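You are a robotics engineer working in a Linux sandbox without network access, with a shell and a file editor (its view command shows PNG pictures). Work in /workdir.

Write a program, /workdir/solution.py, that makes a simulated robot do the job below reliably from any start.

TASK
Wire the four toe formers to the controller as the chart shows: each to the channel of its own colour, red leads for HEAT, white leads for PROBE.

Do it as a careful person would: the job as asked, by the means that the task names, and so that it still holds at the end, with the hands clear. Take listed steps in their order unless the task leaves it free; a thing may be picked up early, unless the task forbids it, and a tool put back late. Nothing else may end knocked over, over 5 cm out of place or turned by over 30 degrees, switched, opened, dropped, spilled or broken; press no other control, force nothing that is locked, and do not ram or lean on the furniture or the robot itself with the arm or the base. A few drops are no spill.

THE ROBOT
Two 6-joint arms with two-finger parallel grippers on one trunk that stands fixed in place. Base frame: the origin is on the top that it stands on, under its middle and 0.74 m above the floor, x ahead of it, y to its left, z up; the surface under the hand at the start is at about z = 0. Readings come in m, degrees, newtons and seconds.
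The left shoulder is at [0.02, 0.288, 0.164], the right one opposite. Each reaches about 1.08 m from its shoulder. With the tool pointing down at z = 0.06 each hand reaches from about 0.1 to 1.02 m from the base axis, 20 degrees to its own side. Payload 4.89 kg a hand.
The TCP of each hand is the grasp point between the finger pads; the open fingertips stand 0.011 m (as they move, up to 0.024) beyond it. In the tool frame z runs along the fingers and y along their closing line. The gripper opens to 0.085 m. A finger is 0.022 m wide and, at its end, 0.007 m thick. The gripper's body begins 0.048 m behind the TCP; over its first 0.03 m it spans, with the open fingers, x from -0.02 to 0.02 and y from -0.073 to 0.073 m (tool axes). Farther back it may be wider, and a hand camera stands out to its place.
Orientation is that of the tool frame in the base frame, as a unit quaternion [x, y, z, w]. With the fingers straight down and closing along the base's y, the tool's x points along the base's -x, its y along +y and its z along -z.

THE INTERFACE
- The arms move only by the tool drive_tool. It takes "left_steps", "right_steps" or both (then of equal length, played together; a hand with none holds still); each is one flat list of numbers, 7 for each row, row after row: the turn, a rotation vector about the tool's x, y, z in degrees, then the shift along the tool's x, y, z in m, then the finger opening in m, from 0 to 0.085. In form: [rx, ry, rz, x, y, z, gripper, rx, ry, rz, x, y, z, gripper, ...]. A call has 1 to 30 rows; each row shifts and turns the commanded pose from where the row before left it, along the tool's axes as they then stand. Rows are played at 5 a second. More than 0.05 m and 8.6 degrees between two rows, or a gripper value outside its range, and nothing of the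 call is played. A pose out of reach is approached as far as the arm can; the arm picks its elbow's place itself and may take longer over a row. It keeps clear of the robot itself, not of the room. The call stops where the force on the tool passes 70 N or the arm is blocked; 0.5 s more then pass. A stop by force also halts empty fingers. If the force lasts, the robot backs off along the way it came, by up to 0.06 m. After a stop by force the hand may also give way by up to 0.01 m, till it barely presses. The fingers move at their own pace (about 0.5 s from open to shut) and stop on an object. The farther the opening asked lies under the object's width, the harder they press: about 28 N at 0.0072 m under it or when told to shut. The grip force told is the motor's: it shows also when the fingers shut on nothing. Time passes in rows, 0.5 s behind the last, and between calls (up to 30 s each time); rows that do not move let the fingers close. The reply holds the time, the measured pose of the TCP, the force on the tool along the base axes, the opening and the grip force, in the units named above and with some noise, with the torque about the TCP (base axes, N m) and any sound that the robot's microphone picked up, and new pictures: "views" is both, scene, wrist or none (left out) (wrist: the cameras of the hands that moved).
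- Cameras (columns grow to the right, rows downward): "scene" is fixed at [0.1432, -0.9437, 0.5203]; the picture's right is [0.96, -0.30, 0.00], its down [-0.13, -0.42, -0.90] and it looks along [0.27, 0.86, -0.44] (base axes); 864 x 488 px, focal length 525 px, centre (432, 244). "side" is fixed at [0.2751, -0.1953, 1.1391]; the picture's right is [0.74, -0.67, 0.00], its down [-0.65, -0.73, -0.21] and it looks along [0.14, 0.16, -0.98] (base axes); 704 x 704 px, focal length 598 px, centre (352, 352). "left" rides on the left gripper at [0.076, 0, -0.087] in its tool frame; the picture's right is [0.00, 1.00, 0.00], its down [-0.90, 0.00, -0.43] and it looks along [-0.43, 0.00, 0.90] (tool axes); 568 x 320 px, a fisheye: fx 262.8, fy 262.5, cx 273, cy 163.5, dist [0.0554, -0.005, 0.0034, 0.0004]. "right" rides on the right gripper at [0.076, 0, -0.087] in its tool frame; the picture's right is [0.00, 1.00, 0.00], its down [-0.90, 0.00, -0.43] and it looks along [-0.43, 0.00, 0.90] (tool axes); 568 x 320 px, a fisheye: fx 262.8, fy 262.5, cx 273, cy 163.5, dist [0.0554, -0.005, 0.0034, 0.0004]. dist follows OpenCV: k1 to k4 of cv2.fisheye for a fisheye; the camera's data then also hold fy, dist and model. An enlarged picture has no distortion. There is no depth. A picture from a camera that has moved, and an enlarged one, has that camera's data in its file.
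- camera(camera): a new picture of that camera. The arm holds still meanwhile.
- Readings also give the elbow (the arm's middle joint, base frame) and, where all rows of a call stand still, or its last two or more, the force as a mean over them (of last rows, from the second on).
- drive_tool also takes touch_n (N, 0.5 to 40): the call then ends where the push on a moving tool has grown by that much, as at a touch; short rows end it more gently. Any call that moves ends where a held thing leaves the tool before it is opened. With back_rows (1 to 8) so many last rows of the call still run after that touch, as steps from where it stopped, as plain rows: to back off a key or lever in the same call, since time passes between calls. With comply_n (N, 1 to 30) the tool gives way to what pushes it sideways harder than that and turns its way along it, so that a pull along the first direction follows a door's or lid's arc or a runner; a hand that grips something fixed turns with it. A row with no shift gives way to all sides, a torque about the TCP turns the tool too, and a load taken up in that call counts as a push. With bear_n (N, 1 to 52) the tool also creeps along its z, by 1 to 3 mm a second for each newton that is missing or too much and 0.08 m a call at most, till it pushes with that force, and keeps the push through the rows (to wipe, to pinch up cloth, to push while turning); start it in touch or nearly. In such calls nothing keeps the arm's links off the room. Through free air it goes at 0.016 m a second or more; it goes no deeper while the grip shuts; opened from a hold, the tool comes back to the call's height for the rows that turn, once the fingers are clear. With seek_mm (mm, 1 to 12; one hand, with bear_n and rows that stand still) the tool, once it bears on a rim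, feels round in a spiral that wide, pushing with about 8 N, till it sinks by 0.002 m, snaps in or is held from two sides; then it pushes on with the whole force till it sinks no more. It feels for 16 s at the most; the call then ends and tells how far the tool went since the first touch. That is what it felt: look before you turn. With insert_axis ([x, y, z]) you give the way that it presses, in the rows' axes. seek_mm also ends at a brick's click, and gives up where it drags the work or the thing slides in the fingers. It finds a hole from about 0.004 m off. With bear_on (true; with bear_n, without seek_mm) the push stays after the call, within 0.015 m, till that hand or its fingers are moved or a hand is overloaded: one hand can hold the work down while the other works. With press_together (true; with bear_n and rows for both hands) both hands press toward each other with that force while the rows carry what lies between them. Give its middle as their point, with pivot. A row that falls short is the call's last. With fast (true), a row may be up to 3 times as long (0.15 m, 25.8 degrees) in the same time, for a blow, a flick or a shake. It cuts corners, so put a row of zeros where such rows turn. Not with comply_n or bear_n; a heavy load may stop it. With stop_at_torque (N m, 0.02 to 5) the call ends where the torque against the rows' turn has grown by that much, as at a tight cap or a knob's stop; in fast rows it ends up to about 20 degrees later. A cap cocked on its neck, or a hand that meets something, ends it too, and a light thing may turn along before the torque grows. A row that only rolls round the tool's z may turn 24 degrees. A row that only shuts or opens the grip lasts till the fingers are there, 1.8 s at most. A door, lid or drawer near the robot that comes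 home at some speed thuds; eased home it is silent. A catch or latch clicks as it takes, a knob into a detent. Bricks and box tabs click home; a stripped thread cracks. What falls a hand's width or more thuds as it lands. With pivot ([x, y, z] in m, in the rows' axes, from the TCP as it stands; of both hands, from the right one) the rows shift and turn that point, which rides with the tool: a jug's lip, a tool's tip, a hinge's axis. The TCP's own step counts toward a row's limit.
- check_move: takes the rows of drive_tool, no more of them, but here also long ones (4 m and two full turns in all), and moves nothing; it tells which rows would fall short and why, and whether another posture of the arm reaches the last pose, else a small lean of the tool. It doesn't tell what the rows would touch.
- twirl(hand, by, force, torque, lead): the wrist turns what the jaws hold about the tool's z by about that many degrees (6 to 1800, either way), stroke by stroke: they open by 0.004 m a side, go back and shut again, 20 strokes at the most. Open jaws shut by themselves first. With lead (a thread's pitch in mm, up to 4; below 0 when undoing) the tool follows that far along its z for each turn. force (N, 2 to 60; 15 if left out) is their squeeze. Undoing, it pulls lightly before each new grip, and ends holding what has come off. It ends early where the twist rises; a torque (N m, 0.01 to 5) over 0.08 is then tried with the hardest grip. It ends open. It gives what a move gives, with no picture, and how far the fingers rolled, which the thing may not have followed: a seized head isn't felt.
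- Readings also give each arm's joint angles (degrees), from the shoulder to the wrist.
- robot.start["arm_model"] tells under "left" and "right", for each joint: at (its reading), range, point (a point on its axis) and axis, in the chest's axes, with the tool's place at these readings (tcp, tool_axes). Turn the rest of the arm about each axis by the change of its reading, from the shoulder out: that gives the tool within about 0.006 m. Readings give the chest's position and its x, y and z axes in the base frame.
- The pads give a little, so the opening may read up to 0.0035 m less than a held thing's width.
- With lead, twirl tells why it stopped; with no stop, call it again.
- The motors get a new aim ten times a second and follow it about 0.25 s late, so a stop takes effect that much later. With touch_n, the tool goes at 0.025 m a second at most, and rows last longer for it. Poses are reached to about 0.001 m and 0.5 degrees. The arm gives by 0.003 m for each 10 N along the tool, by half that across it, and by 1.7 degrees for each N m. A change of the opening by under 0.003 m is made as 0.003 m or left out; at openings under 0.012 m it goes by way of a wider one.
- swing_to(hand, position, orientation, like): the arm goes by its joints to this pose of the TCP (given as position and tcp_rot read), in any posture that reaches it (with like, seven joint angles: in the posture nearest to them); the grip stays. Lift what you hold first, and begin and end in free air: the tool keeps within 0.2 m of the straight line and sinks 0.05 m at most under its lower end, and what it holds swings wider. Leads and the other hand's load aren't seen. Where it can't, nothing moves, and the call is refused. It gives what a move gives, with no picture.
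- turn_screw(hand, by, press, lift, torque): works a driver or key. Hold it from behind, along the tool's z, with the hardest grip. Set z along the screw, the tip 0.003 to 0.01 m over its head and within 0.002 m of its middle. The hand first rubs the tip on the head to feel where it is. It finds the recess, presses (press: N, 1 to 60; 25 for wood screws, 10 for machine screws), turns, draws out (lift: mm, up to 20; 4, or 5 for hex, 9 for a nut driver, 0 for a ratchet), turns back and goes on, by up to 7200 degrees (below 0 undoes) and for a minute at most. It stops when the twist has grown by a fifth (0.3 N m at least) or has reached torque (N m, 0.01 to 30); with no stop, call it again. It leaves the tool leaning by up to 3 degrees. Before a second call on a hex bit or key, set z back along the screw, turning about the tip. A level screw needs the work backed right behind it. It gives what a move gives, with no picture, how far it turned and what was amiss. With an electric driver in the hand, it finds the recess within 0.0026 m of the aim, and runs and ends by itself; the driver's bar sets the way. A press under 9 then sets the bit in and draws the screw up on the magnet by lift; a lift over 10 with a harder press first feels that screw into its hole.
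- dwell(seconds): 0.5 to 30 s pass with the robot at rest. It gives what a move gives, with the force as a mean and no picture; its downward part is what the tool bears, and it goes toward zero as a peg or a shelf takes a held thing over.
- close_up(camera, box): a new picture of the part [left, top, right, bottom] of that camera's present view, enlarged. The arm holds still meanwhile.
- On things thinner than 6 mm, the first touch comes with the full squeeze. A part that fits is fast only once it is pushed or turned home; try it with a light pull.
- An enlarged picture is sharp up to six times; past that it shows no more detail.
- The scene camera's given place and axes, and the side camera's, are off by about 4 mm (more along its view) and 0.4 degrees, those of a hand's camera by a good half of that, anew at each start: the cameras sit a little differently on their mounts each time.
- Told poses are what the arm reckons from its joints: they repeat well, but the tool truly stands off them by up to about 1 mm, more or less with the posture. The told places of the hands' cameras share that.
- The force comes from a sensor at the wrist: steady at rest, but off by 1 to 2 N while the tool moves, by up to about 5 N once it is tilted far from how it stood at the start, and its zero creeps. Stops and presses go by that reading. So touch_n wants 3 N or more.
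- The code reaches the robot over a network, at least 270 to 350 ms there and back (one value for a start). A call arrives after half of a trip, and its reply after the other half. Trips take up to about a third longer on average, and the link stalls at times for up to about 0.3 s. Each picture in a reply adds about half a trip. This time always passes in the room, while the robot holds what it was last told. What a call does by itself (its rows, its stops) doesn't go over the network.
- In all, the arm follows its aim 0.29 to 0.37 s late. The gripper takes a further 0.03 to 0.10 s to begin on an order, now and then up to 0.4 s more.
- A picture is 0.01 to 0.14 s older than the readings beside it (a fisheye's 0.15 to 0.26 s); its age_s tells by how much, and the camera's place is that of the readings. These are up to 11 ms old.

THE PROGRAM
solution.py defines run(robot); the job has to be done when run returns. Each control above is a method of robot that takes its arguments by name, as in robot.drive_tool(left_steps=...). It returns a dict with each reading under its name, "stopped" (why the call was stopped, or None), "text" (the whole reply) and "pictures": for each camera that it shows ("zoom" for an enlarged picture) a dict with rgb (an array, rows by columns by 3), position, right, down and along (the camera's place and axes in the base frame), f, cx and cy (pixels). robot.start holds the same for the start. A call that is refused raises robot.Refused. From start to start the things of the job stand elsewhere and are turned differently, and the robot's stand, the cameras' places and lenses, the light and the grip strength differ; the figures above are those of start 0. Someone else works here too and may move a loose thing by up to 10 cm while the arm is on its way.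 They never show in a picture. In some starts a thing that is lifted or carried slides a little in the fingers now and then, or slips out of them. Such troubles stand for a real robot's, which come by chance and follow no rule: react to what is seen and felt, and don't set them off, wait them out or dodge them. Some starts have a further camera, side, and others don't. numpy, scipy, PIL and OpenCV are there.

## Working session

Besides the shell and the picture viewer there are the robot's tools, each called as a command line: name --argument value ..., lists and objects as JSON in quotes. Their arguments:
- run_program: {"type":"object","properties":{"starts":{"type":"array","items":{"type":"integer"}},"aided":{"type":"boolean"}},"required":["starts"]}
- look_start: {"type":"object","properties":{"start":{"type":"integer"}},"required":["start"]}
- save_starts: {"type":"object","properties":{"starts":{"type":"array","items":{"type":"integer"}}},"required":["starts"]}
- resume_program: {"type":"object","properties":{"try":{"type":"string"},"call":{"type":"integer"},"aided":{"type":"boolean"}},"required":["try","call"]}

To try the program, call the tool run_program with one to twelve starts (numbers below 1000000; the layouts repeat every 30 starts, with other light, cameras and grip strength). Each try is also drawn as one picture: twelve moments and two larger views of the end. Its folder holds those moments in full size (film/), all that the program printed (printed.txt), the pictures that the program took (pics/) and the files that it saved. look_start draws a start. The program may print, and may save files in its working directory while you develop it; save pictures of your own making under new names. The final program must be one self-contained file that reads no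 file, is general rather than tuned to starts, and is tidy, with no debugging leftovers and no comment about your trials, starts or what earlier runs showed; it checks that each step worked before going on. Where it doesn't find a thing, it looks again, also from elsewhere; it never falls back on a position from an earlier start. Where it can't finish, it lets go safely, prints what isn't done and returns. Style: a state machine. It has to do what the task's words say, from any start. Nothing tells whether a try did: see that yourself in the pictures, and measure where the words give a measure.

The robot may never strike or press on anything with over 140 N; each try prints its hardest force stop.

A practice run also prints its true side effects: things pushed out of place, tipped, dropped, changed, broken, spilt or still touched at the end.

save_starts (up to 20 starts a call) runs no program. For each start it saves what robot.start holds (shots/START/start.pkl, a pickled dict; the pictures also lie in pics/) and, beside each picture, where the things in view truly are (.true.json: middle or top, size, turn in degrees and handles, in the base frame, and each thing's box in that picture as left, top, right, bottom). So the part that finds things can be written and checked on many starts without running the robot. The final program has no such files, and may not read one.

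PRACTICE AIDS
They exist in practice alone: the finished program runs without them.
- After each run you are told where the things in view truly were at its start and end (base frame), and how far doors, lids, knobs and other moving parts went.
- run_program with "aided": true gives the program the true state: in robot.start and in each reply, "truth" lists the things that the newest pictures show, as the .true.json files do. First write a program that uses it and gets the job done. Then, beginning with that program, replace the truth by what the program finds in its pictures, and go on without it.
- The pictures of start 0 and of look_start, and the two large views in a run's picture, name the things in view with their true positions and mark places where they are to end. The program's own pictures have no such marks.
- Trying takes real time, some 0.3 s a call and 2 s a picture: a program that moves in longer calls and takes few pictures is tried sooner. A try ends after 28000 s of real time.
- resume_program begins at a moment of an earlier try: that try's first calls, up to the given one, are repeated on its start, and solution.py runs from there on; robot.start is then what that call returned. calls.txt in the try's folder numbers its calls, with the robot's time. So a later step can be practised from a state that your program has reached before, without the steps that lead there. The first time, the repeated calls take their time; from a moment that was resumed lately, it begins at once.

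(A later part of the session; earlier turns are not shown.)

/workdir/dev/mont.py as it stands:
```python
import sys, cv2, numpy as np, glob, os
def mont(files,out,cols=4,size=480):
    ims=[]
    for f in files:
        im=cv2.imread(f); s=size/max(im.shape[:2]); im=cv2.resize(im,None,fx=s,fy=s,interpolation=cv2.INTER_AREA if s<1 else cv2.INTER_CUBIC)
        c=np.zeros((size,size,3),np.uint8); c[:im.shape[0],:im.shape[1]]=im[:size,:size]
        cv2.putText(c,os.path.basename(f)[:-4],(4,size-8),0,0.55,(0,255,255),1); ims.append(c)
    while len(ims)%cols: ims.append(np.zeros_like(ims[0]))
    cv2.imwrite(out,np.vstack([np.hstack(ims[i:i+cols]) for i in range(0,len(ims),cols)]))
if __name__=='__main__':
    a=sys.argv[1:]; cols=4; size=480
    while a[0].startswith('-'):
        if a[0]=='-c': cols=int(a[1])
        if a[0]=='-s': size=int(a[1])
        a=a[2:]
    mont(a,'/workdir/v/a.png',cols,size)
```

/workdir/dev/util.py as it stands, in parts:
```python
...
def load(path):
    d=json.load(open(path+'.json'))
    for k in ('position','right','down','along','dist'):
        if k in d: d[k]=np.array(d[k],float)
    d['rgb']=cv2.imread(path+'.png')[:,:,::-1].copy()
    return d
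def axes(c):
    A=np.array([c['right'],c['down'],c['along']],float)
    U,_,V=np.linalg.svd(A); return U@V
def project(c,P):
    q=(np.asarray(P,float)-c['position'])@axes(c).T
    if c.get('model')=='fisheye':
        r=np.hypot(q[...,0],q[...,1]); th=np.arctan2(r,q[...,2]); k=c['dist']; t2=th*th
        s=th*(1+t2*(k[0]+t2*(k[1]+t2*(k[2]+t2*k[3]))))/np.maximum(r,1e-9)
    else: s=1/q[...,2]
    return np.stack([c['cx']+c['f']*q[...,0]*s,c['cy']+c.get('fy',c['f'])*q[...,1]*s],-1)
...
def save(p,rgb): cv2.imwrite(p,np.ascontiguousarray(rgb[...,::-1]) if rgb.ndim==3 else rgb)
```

```bash
cd /workdir; d=runs/007_start17; python3 dev/mont.py -c 5 -s 380 $(ls $d/pics/*zoom.png)
```

```text
(no output)
```

View /workdir/v/a.png

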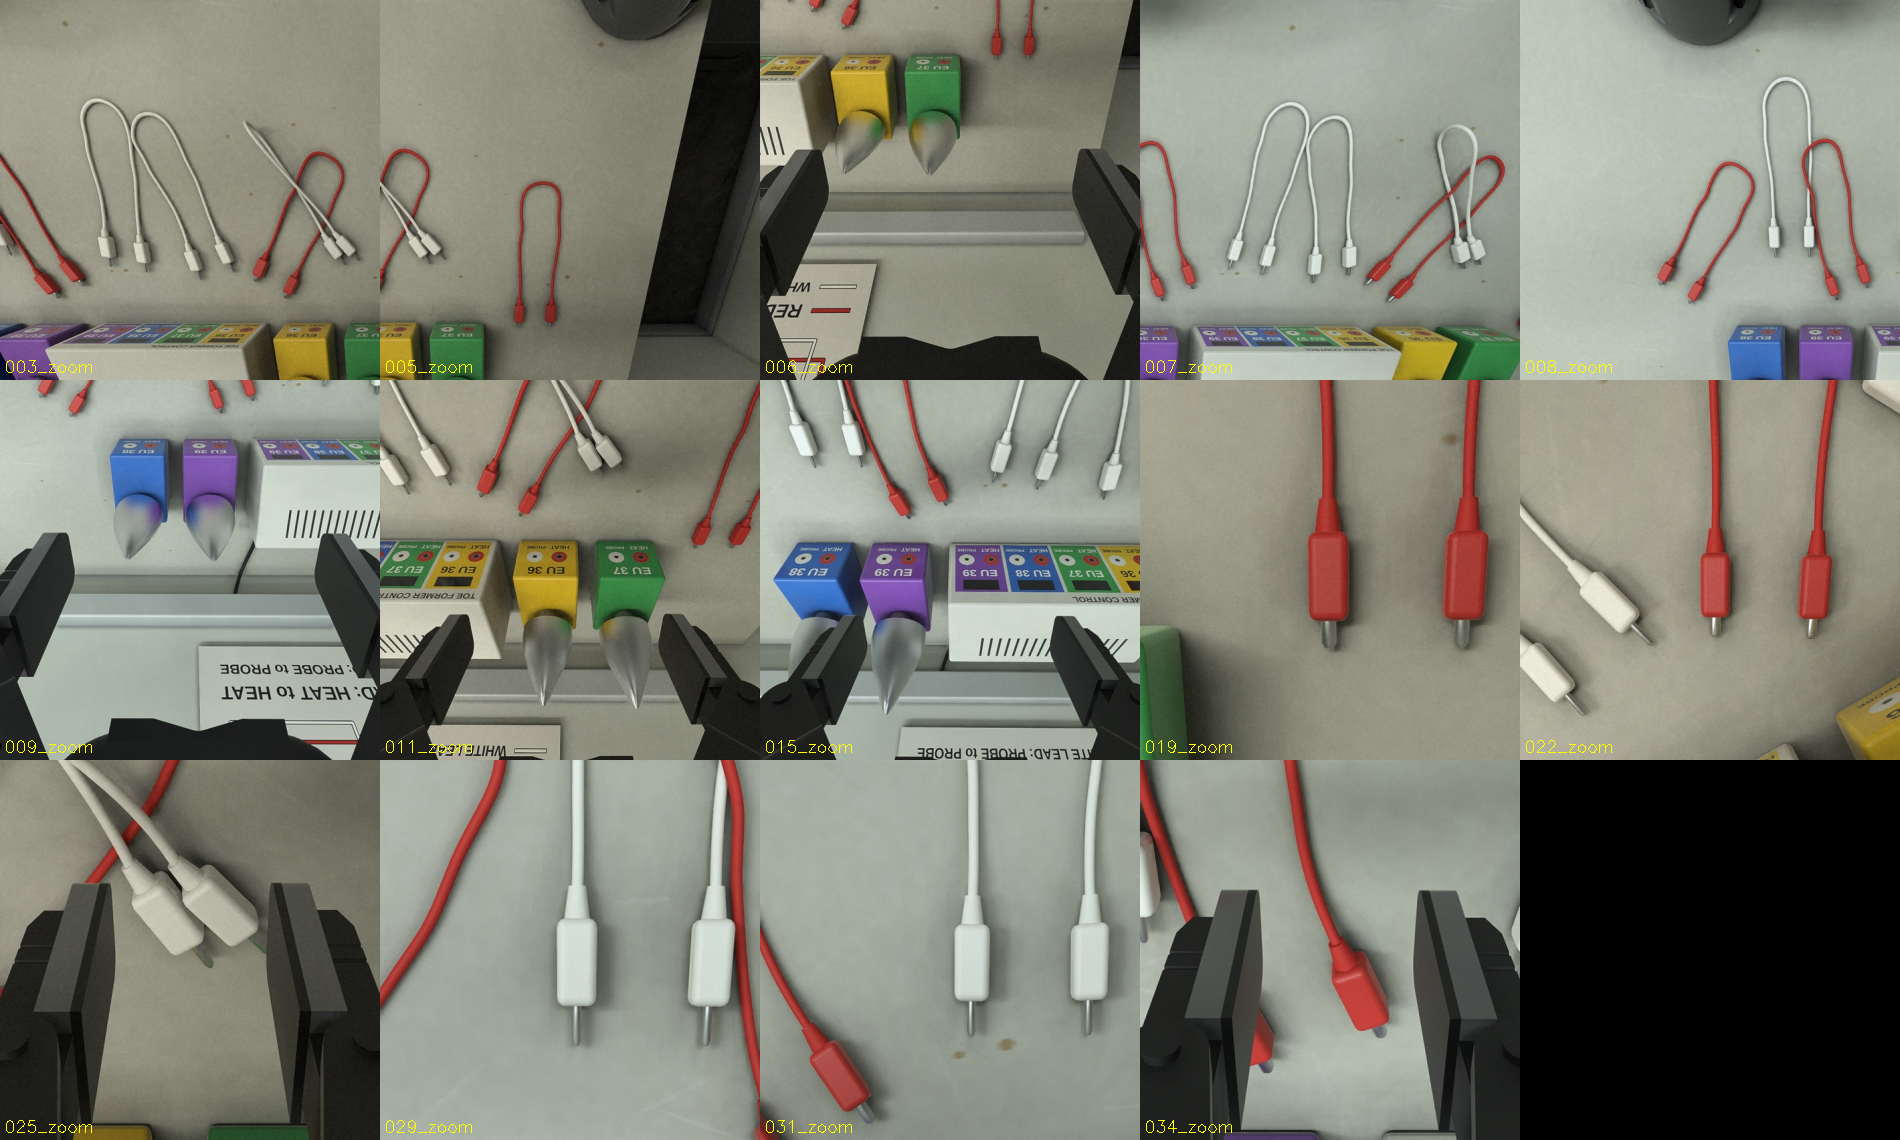

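```bash
cd /workdir && cat > dev/cal0.py <<'EOF'
import sys; sys.path.insert(0,'dev')
from util import *
from scipy.spatial.transform import Rotation as Rot
ims=[]
for st in (0,3,17):
  D=pickle.load(open(f'runs/007_start{st}/data.pkl','rb'))
  for s,h in ((1,'left'),(-1,'right')):
    c,r=D['fing',s]; p=np.array(r[h+'_position']); R=Rot.from_quat(r[h+'_tcp_rot']); w=r[h+'_grip_width']
    im=c['rgb'].copy()
    im=(255*(im/255.)**0.6).astype(np.uint8)
    tip=0.0232
    for sg in (1,-1):
        P=np.array([[x,sg*(w/2+y),z] for x in (-.011,.011) for y in (0,.007) for z in (tip,tip-.0375)])
        uv=project(c,p+R.apply(P))
        for i in range(8):
            for j in range(i):
                if bin(i^j).count('1')==1: cv2.line(im,tuple((uv[i]*16).astype(int)),tuple((uv[j]*16).astype(int)),(0,255,0),1,cv2.LINE_AA,4)
    print(w, R.inv().apply(c['position']-p), c['f'])
    ims.append(im)
save('v/a.png',np.vstack([np.hstack(ims[0::2]),np.hstack(ims[1::2])]))
EOF
python3 dev/cal0.py
```

```text
0.0304 [ 0.07534447 -0.00062304 -0.08619839] 1002.0
0.0304 [ 0.07630105 -0.0004474  -0.0857    ] 1002.0
0.0305 [ 0.07517305  0.00022695 -0.08645045] 1002.0
0.03 [ 0.07567032 -0.00092302 -0.08584731] 1002.0
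0.03 [ 0.0753719   0.00047399 -0.08634895] 1002.0
0.03 [ 0.0746717  -0.00024917 -0.08595083] 1002.0
```

View /workdir/v/a.png

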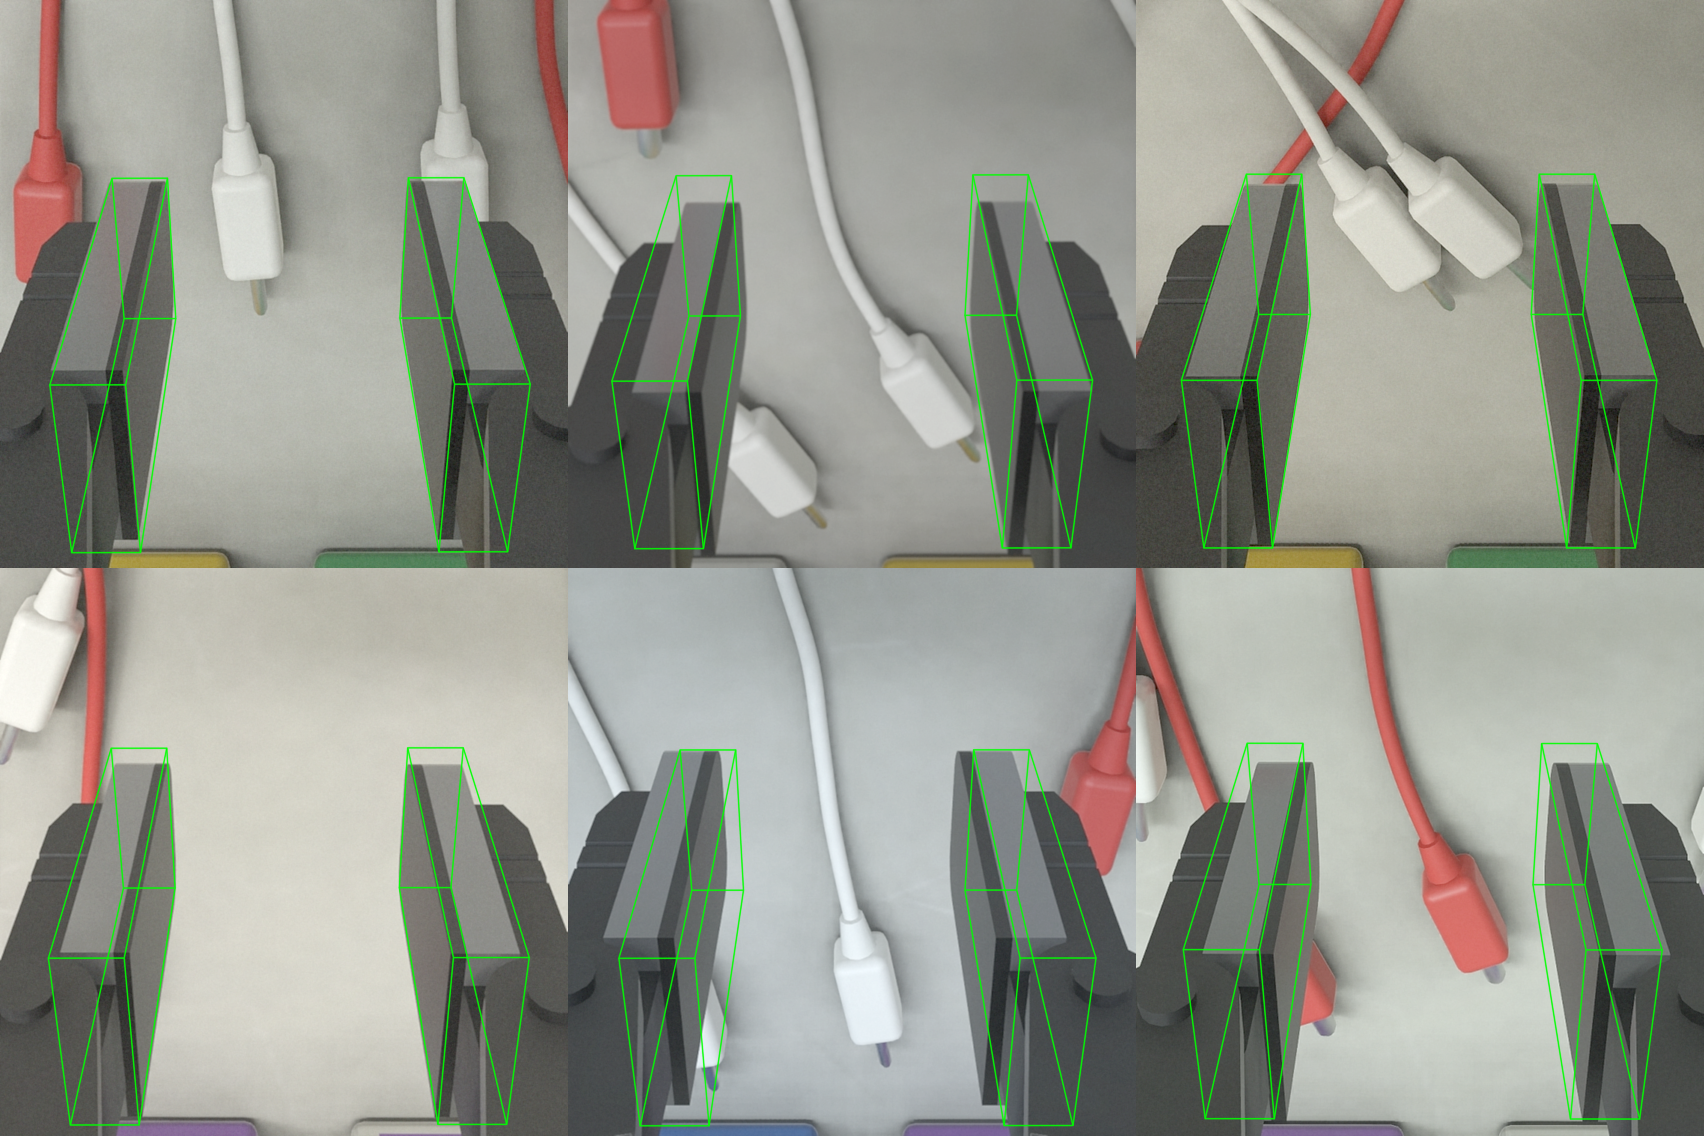

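```bash
cd /workdir && mkdir -p src && cat > src/a_head.py <<'EOF'
"""Wires four toe formers to the controller channels of their own colours.

Red leads join the HEAT sockets, white leads the PROBE sockets. The hand cameras find
the sockets, the plugs and the run of each lead; a state machine then takes the plugs
one by one from the bench to their sockets. Lengths are in m, angles in degrees.
"""
import itertools
from dataclasses import dataclass, field

import cv2
import numpy as np
from scipy.ndimage import map_coordinates
from scipy.optimize import linear_sum_assignment, minimize
from scipy.spatial.transform import Rotation

UP = np.array([0.0, 0.0, 1.0])
KINDS = ("red", "white")
SOCKET_NAME = {"red": "HEAT", "white": "PROBE"}

# Plugs and leads.
BODY_LENGTH, BODY_WIDTH, BOOT_LENGTH = 0.028, 0.014, 0.010
PIN_LENGTH = {"red": 0.010, "white": 0.014}
CABLE_LENGTH = 0.32

# Controller and formers.
SOCKET_HEIGHT, SOCKET_PITCH, RING_RADIUS = 0.034, 0.030, 0.0095
HOLE_RADIUS = {"red": 0.0030, "white": 0.0020}

# Gripper: the pads' size, and how far they reach past the TCP when nearly shut.
PAD_HALF_WIDTH, PAD_THICKNESS, PAD_LENGTH, PAD_REACH = 0.011, 0.007, 0.0375, 0.0236
EOF
cat > src/b_geom.py <<'EOF'


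# ---------------------------------------------------------------- geometry

def heading_axes(yaw):
    """The level unit vectors along and to the left of a heading."""
    c, s = np.cos(np.radians(yaw)), np.sin(np.radians(yaw))
    return np.array([c, s, 0.0]), np.array([-s, c, 0.0])


def yaw_of(vector):
    return float(np.degrees(np.arctan2(vector[1], vector[0])))


def wrap(angle):
    return (angle + 180.0) % 360.0 - 180.0


def at_height(point, z):
    return np.array([point[0], point[1], z])


def gap(a, b):
    """The distance between two points as seen from above."""
    return float(np.hypot(a[0] - b[0], a[1] - b[1]))


def lattice(*axes):
    """All combinations of the given coordinates, one point to a row."""
    return np.stack(np.meshgrid(*axes, indexing="ij"), -1).reshape(-1, len(axes))


def span(low, high, step):
    return np.linspace(low, high, int(round((high - low) / step)) + 1)


def tool_rotation(yaw=0.0, tilt=0.0):
    """Fingers down, camera behind them; `tilt` swings the fingertips towards the heading."""
    return Rotation.from_euler("ZY", [yaw, -tilt], degrees=True) * Rotation.from_quat([0, 1, 0, 0])


def sample(image, uv):
    """Values of a one-channel image at (column, row) positions."""
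    return map_coordinates(image, [uv[..., 1], uv[..., 0]], order=1, mode="nearest")


def blur(image, sigma):
    return cv2.GaussianBlur(image, (0, 0), sigma)


class Picture:
    """An enlarged (undistorted) picture with its camera."""

    def __init__(self, data, shift=0.0):
        self.rgb = data["rgb"].astype(np.float32) + 4.0
        self.position = np.array(data["position"], float) + shift
        self.axes = np.array([data["right"], data["down"], data["along"]], float)
        self.focal, self.centre = data["f"], np.array([data["cx"], data["cy"]]) - 0.5

    def project(self, points):
        q = (points - self.position) @ self.axes.T
        return self.centre + self.focal * q[..., :2] / np.maximum(q[..., 2:], 1e-3)

    def on_plane(self, uv, point, normal):
        """Where the ray through a pixel meets a plane."""
        ray = np.append((np.asarray(uv) - self.centre) / self.focal, 1.0) @ self.axes
        return self.position + ray * ((point - self.position) @ normal) / (ray @ normal)

    def warp(self, points):
        """The colours at a grid of points, and which of them lie within the picture."""
        uv = self.project(points).astype(np.float32)
        inside = np.all((uv >= 1) & (uv <= np.array(self.rgb.shape[1::-1]) - 2), axis=-1)
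        return cv2.remap(self.rgb, uv[..., 0], uv[..., 1], cv2.INTER_LINEAR,
                         borderMode=cv2.BORDER_REPLICATE), inside


def redness(rgb):
    """About 1 on red plastic and 0 on all other colours here."""
    ratio = np.log(rgb[..., 0] / np.maximum(rgb[..., 1], rgb[..., 2]))
    return np.clip((ratio - 0.25) / 0.5, 0, 1)
EOF
cat > src/c_calib.py <<'EOF'


# ---------------------------------------------------------------- hand camera

def pad_edges(opening):
    """Points on the outline of the finger pads (tool frame), and for each a step to its brighter side."""
    inner, outer = opening / 2, opening / 2 + PAD_THICKNESS
    back, tip, root = PAD_HALF_WIDTH, PAD_REACH, PAD_REACH - PAD_LENGTH
    edges = [((back - 0.0016, inner + 0.001, tip - 0.0005), (back - 0.0016, outer - 0.001, tip - 0.0005), (1, 0, 1)),
             ((-back, inner, tip - 0.008), (-back, inner, root + 0.003), (0, -1, 0)),
             ((-0.006, inner, tip), (0.006, inner, tip), (0, -1, 0)),
             ((back, inner + 0.003, root), (back, outer - 0.001, root), (0, 0, 1))]
    points, steps = [], []
    for (start, end, step), side in itertools.product(edges, (1, -1)):
        points.append(np.linspace(start, end, 8) * [1, side, 1])
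        steps.append(np.tile(np.array(step) * [1, side, 1], (8, 1)))
    return np.concatenate(points), np.concatenate(steps) * 0.0003


def camera_offset(picture, position, rotation, opening):
    """How far the camera truly sits from its told place (tool frame), judged by the finger pads."""
    points, steps = pad_edges(opening)
    light = np.log(picture.rgb.mean(-1))

    def contrast(image, offsets):
        def level(where):
            seen = rotation.apply((where[None] - offsets[:, None]).reshape(-1, 3)) + position
            return sample(image, picture.project(seen)).reshape(len(offsets), -1)
        return np.clip(level(points + steps) - level(points - steps), -0.1, 0.5).mean(1)

    coarse = lattice(*[span(-0.007, 0.007, 0.0005)] * 3)
    best = coarse[np.argmax(contrast(blur(light, 3.0), coarse))]
    fine = best + lattice(*[span(-0.0012, 0.0012, 0.0001)] * 3)
    score = contrast(blur(light, 1.2), fine)
    return fine[np.argmax(score)], float(score.max())
EOF
cat > dev/build.sh <<'EOF'
#!/bin/bash
cd /workdir; cat src/[a-y]_*.py > dev/sol.py
EOF
chmod +x dev/build.sh; dev/build.sh
cat > dev/cal1.py <<'EOF'
import sys; sys.path.insert(0,'dev')
from sol import *
import pickle, util, time
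np.set_printoptions(precision=2, suppress=True, linewidth=200)
ST=[0, 2, 3, 5, 9, 10, 13, 14, 15, 17, 18, 19]
out={};ims=[]
for st in ST:
  D=pickle.load(open(f'runs/007_start{st}/data.pkl','rb'))
  for s,h in ((1,'left'),(-1,'right')):
    c,r=D['fing',s]; p=np.array(r[h+'_position']); R=Rotation.from_quat(r[h+'_tcp_rot']); w=r[h+'_grip_width']
    pic=Picture(c); off,sc=camera_offset(pic,p,R,w); out[st,s]=off
    print(st,h,off*1e3,round(sc,2),w,'told',R.inv().apply(c['position']-p)*1e3)
    pic=Picture(c,R.apply(off)); im=(255*(c['rgb']/255.)**0.6).astype(np.uint8).copy()
    for uv in pic.project(p+R.apply(pad_edges(w)[0])): cv2.circle(im,tuple((uv*16).astype(int)),24,(0,255,0),-1,cv2.LINE_AA,4)
    ims.append(im[130:,:])
print(np.mean(list(out.values()),0)*1e3,np.std(list(out.values()),0)*1e3)
pickle.dump(out,open('dev/offs.pkl','wb'))
util.save('v/a.png',np.vstack([np.hstack(ims[i:i+3]) for i in (0,3,6)]))
EOF
python3 dev/cal1.py
```

```text
0 left [-0.7  0.  -0.7] 0.49 0.0304 told [ 75.34  -0.62 -86.2 ]
0 right [ 2.3 -0.1 -2.6] 0.47 0.0304 told [ 76.3   -0.45 -85.7 ]
2 left [ 0.5  0.5 -0.7] 0.38 0.0299 told [ 76.    -0.08 -86.  ]
2 right [-0.2 -1.7 -2.8] 0.49 0.0299 told [ 76.     0.46 -85.6 ]
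3 left [ 3.1 -0.9 -1.4] 0.45 0.0305 told [ 75.17   0.23 -86.45]
3 right [-0.4  2.1 -1.8] 0.47 0.03 told [ 75.67  -0.92 -85.85]
5 left [-1.2  1.4 -2.3] 0.49 0.0304 told [ 75.97  -0.43 -86.45]
5 right [ 0.8 -0.3 -2.2] 0.47 0.0304 told [ 75.66   0.6  -86.2 ]
9 left [-3.   1.7  1.8] 0.47 0.0299 told [ 75.65   0.07 -86.6 ]
9 right [ 0.1  1.  -0.6] 0.45 0.0296 told [ 75.06  -0.2  -86.3 ]
10 left [ 1.9  1.8 -2.4] 0.45 0.03 told [ 76.1   -0.23 -86.3 ]
10 right [-1.3  1.5 -2.7] 0.4 0.03 told [ 76.     0.38 -85.9 ]
13 left [ 1.7  0.6 -3.9] 0.4 0.0305 told [ 76.05  -0.15 -86.  ]
13 right [-1.3 -2.7 -7.5] 0.35 0.0297 told [ 76.64   0.68 -85.69]
14 left [ 1.8 -0.6 -3.5] 0.43 0.0304 told [ 75.93  -0.32 -86.35]
14 right [-1.5 -1.8 -3.8] 0.42 0.0299 told [ 75.98   0.7  -86.06]
15 left [-0.8  2.5 -1.8] 0.48 0.0304 told [ 75.25   0.22 -86.4 ]
15 right [ 1.9 -0.5 -4.7] 0.43 0.0297 told [ 75.44  -0.42 -85.9 ]
17 left [ 0.  -0.2 -0.2] 0.42 0.03 told [ 75.37   0.47 -86.35]
17 right [ 1.  -1.3  0. ] 0.46 0.03 told [ 74.67  -0.25 -85.95]
18 left [1.1 1.4 2. ] 0.48 0.0304 told [ 76.25  -0.13 -86.6 ]
18 right [ 0.4 -0.1 -2. ] 0.47 0.03 told [ 75.53   0.45 -85.85]
19 left [ 3.7  0.2 -2.4] 0.48 0.0304 told [ 75.67  -0.64 -86.15]
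19 right [ 0.5 -0.6 -4. ] 0.42 0.0304 told [ 76.37   0.02 -86.05]
[ 0.43  0.16 -2.09] [1.56 1.31 2.  ]
```

View /workdir/v/a.png

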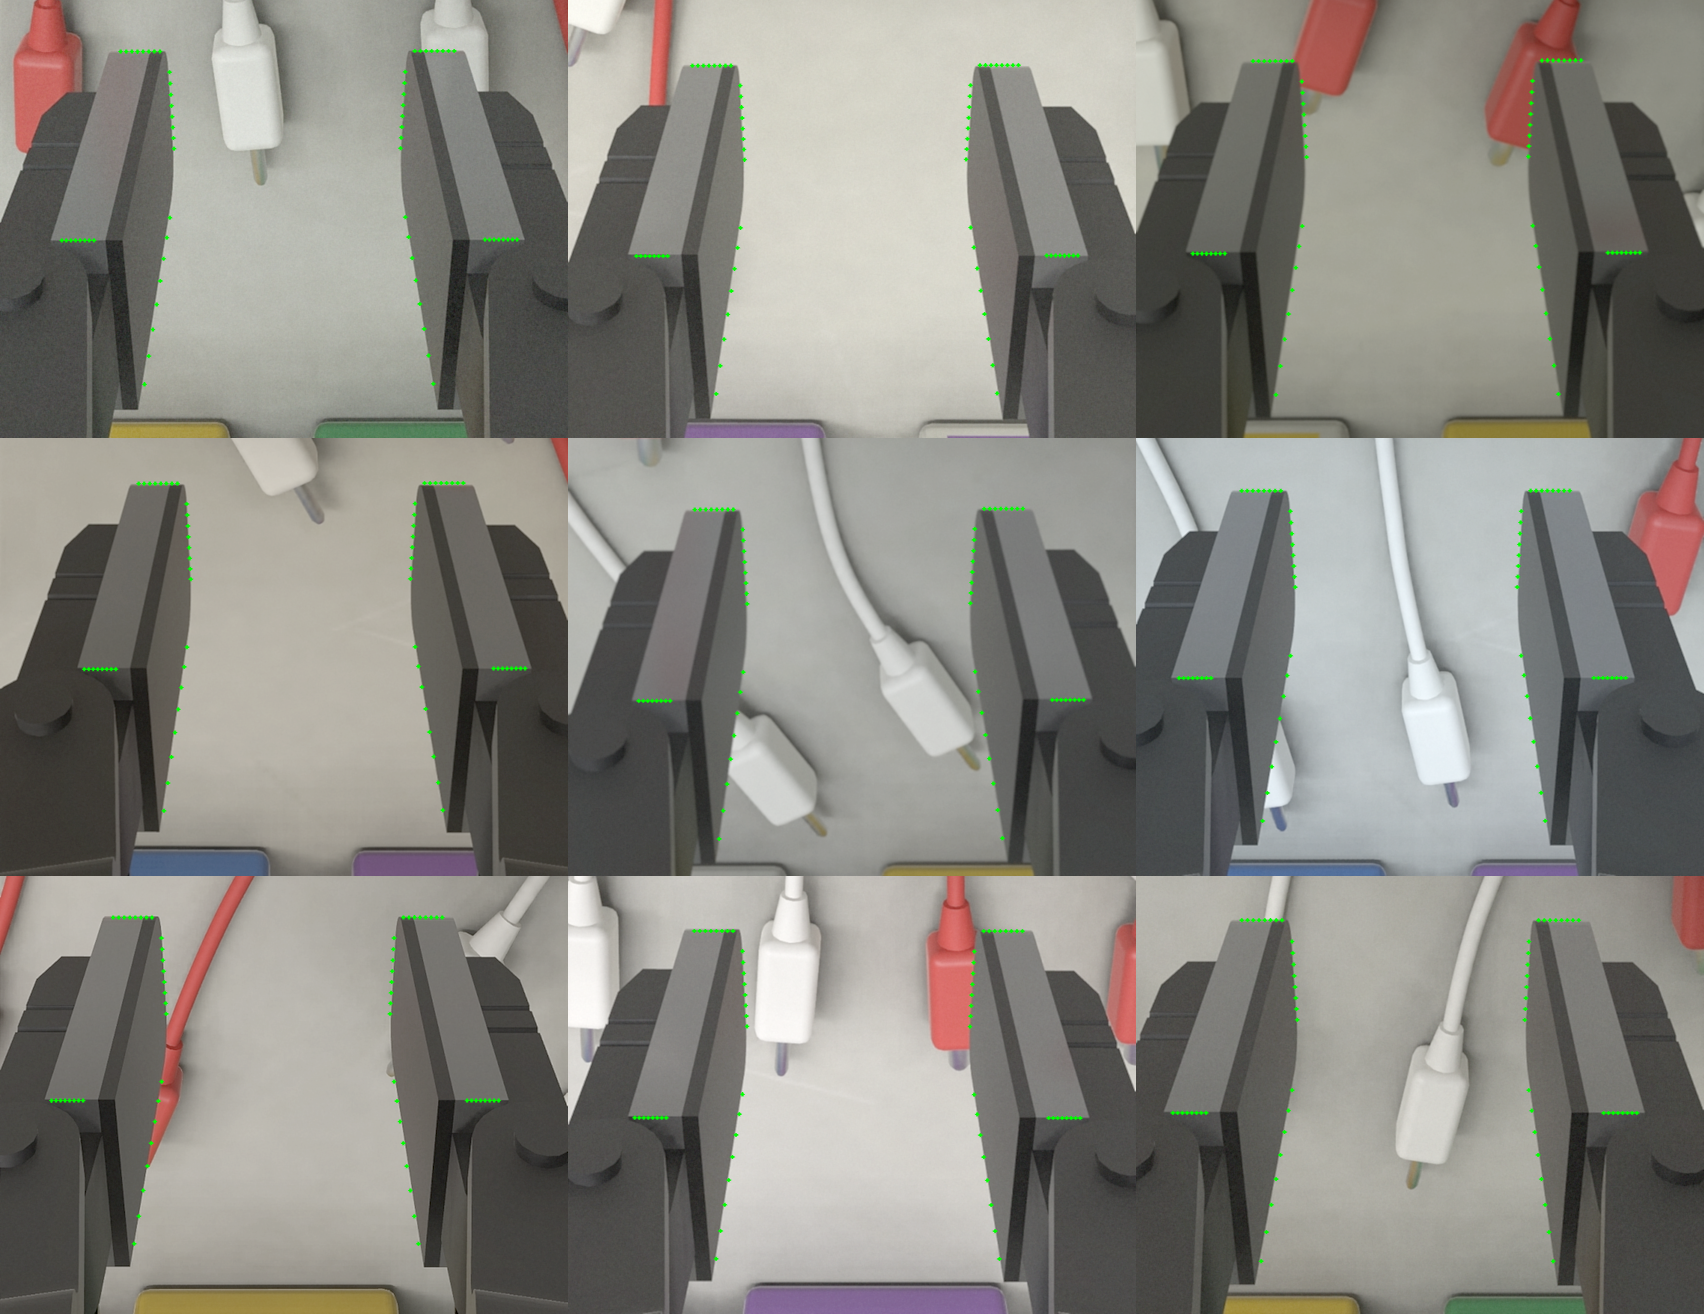

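```bash
cd /workdir && ls -la . src dev runs | head -120 && cat src/a_head.py src/b_geom.py src/c_calib.py
```

```text
.:
total 44
drwxr-xr-x 10 agent agent 4096 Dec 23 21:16 .
drwxr-xr-x 22 root  root  4096 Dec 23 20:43 ..
drwxr-xr-x  2 agent agent 4096 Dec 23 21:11 __pycache__
drwxr-xr-x  2 agent agent 4096 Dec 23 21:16 dev
drwxr-xr-x  2 agent agent 4096 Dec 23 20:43 pics
drwxr-xr-x 22 agent agent 4096 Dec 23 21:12 runs
drwxr-xr-x 22 agent agent 4096 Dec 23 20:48 shots
-rw-r--r--  1 agent agent 3710 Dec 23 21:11 solution.py
drwxr-xr-x  2 agent agent 4096 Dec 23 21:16 src
drwxr-xr-x  3 agent agent 4096 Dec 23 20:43 start0
drwxr-xr-x  2 agent agent 4096 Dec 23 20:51 v

dev:
total 68
drwxr-xr-x  2 agent agent 4096 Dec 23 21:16 .
drwxr-xr-x 10 agent agent 4096 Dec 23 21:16 ..
-rw-r--r--  1 agent agent 2250 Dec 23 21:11 base0.py
-rwxr-xr-x  1 agent agent   57 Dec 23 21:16 build.sh
-rw-r--r--  1 agent agent  927 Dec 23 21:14 cal0.py
-rw-r--r--  1 agent agent 1007 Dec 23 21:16 cal1.py
-rw-r--r--  1 agent agent 1440 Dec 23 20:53 ex1.py
-rw-r--r--  1 agent agent  943 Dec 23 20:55 ex2.py
-rw-r--r--  1 agent agent  875 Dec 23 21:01 ex3.py
-rw-r--r--  1 agent agent 2557 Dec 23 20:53 exlib.py
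-rw-r--r--  1 agent agent  665 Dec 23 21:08 g1.py
-rw-r--r--  1 agent agent 1460 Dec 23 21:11 g2.py
-rw-r--r--  1 agent agent  810 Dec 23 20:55 mont.py
-rw-r--r--  1 agent agent 1598 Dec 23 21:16 offs.pkl
-rw-r--r--  1 agent agent 5840 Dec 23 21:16 sol.py
-rw-r--r--  1 agent agent 1839 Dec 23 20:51 util.py

runs:
total 88
drwxr-xr-x 22 agent agent 4096 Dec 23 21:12 .
drwxr-xr-x 10 agent agent 4096 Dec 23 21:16 ..
drwxr-xr-x  4 agent agent 4096 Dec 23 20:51 002_start0
drwxr-xr-x  4 agent agent 4096 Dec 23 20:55 003_start0
drwxr-xr-x  4 agent agent 4096 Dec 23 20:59 004_start0
drwxr-xr-x  4 agent agent 4096 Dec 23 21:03 005_start0
drwxr-xr-x  4 agent agent 4096 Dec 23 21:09 006_start0
drwxr-xr-x  4 agent agent 4096 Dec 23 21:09 006_start1
drwxr-xr-x  4 agent agent 4096 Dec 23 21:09 006_start2
drwxr-xr-x  4 agent agent 4096 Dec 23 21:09 006_start3
drwxr-xr-x  4 agent agent 4096 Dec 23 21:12 007_start0
drwxr-xr-x  4 agent agent 4096 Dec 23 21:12 007_start10
drwxr-xr-x  4 agent agent 4096 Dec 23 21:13 007_start13
drwxr-xr-x  4 agent agent 4096 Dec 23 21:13 007_start14
drwxr-xr-x  4 agent agent 4096 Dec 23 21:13 007_start15
drwxr-xr-x  4 agent agent 4096 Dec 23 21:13 007_start17
drwxr-xr-x  4 agent agent 4096 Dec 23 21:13 007_start18
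drwxr-xr-x  4 agent agent 4096 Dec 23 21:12 007_start19
drwxr-xr-x  4 agent agent 4096 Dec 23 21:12 007_start2
drwxr-xr-x  4 agent agent 4096 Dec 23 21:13 007_start3
drwxr-xr-x  4 agent agent 4096 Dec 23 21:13 007_start5
drwxr-xr-x  4 agent agent 4096 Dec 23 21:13 007_start9

src:
total 20
drwxr-xr-x  2 agent agent 4096 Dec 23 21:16 .
drwxr-xr-x 10 agent agent 4096 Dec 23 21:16 ..
-rw-r--r--  1 agent agent 1120 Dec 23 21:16 a_head.py
-rw-r--r--  1 agent agent 2867 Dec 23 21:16 b_geom.py
-rw-r--r--  1 agent agent 1853 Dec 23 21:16 c_calib.py
"""Wires four toe formers to the controller channels of their own colours.

Red leads join the HEAT sockets, white leads the PROBE sockets. The hand cameras find
the sockets, the plugs and the run of each lead; a state machine then takes the plugs
one by one from the bench to their sockets. Lengths are in m, angles in degrees.
"""
import itertools
from dataclasses import dataclass, field

import cv2
import numpy as np
from scipy.ndimage import map_coordinates
from scipy.optimize import linear_sum_assignment, minimize
from scipy.spatial.transform import Rotation

UP = np.array([0.0, 0.0, 1.0])
KINDS = ("red", "white")
SOCKET_NAME = {"red": "HEAT", "white": "PROBE"}

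# Plugs and leads.
BODY_LENGTH, BODY_WIDTH, BOOT_LENGTH = 0.028, 0.014, 0.010
PIN_LENGTH = {"red": 0.010, "white": 0.014}
CABLE_LENGTH = 0.32

# Controller and formers.
SOCKET_HEIGHT, SOCKET_PITCH, RING_RADIUS = 0.034, 0.030, 0.0095
HOLE_RADIUS = {"red": 0.0030, "white": 0.0020}

# Gripper: the pads' size, and how far they reach past the TCP when nearly shut.
PAD_HALF_WIDTH, PAD_THICKNESS, PAD_LENGTH, PAD_REACH = 0.011, 0.007, 0.0375, 0.0236


# ---------------------------------------------------------------- geometry

def heading_axes(yaw):
    """The level unit vectors along and to the left of a heading."""
    c, s = np.cos(np.radians(yaw)), np.sin(np.radians(yaw))
    return np.array([c, s, 0.0]), np.array([-s, c, 0.0])


def yaw_of(vector):
    return float(np.degrees(np.arctan2(vector[1], vector[0])))


def wrap(angle):
    return (angle + 180.0) % 360.0 - 180.0


def at_height(point, z):
    return np.array([point[0], point[1], z])


def gap(a, b):
    """The distance between two points as seen from above."""
    return float(np.hypot(a[0] - b[0], a[1] - b[1]))


def lattice(*axes):
    """All combinations of the given coordinates, one point to a row."""
    return np.stack(np.meshgrid(*axes, indexing="ij"), -1).reshape(-1, len(axes))


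def span(low, high, step):
    return np.linspace(low, high, int(round((high - low) / step)) + 1)


def tool_rotation(yaw=0.0, tilt=0.0):
    """Fingers down, camera behind them; `tilt` swings the fingertips towards the heading."""
    return Rotation.from_euler("ZY", [yaw, -tilt], degrees=True) * Rotation.from_quat([0, 1, 0, 0])


def sample(image, uv):
    """Values of a one-channel image at (column, row) positions."""
    return map_coordinates(image, [uv[..., 1], uv[..., 0]], order=1, mode="nearest")


def blur(image, sigma):
    return cv2.GaussianBlur(image, (0, 0), sigma)


class Picture:
    """An enlarged (undistorted) picture with its camera."""

    def __init__(self, data, shift=0.0):
        self.rgb = data["rgb"].astype(np.float32) + 4.0
        self.position = np.array(data["position"], float) + shift
        self.axes = np.array([data["right"], data["down"], data["along"]], float)
        self.focal, self.centre = data["f"], np.array([data["cx"], data["cy"]]) - 0.5

    def project(self, points):
        q = (points - self.position) @ self.axes.T
        return self.centre + self.focal * q[..., :2] / np.maximum(q[..., 2:], 1e-3)

    def on_plane(self, uv, point, normal):
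        """Where the ray through a pixel meets a plane."""
        ray = np.append((np.asarray(uv) - self.centre) / self.focal, 1.0) @ self.axes
        return self.position + ray * ((point - self.position) @ normal) / (ray @ normal)

    def warp(self, points):
        """The colours at a grid of points, and which of them lie within the picture."""
        uv = self.project(points).astype(np.float32)
        inside = np.all((uv >= 1) & (uv <= np.array(self.rgb.shape[1::-1]) - 2), axis=-1)
        return cv2.remap(self.rgb, uv[..., 0], uv[..., 1], cv2.INTER_LINEAR,
                         borderMode=cv2.BORDER_REPLICATE), inside


def redness(rgb):
    """About 1 on red plastic and 0 on all other colours here."""
    ratio = np.log(rgb[..., 0] / np.maximum(rgb[..., 1], rgb[..., 2]))
    return np.clip((ratio - 0.25) / 0.5, 0, 1)


# ---------------------------------------------------------------- hand camera

def pad_edges(opening):
    """Points on the outline of the finger pads (tool frame), and for each a step to its brighter side."""
    inner, outer = opening / 2, opening / 2 + PAD_THICKNESS
    back, tip, root = PAD_HALF_WIDTH, PAD_REACH, PAD_REACH - PAD_LENGTH
    edges = [((back - 0.0016, inner + 0.001, tip - 0.0005), (back - 0.0016, outer - 0.001, tip - 0.0005), (1, 0, 1)),
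             ((-back, inner, tip - 0.008), (-back, inner, root + 0.003), (0, -1, 0)),
             ((-0.006, inner, tip), (0.006, inner, tip), (0, -1, 0)),
             ((back, inner + 0.003, root), (back, outer - 0.001, root), (0, 0, 1))]
    points, steps = [], []
    for (start, end, step), side in itertools.product(edges, (1, -1)):
        points.append(np.linspace(start, end, 8) * [1, side, 1])
        steps.append(np.tile(np.array(step) * [1, side, 1], (8, 1)))
    return np.concatenate(points), np.concatenate(steps) * 0.0003


def camera_offset(picture, position, rotation, opening):
    """How far the camera truly sits from its told place (tool frame), judged by the finger pads."""
    points, steps = pad_edges(opening)
    light = np.log(picture.rgb.mean(-1))

    def contrast(image, offsets):
        def level(where):
            seen = rotation.apply((where[None] - offsets[:, None]).reshape(-1, 3)) + position
            return sample(image, picture.project(seen)).reshape(len(offsets), -1)
        return np.clip(level(points + steps) - level(points - steps), -0.1, 0.5).mean(1)

    coarse = lattice(*[span(-0.007, 0.007, 0.0005)] * 3)
    best = coarse[np.argmax(contrast(blur(light, 3.0), coarse))]
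    fine = best + lattice(*[span(-0.0012, 0.0012, 0.0001)] * 3)
    score = contrast(blur(light, 1.2), fine)
    return fine[np.argmax(score)], float(score.max())
```

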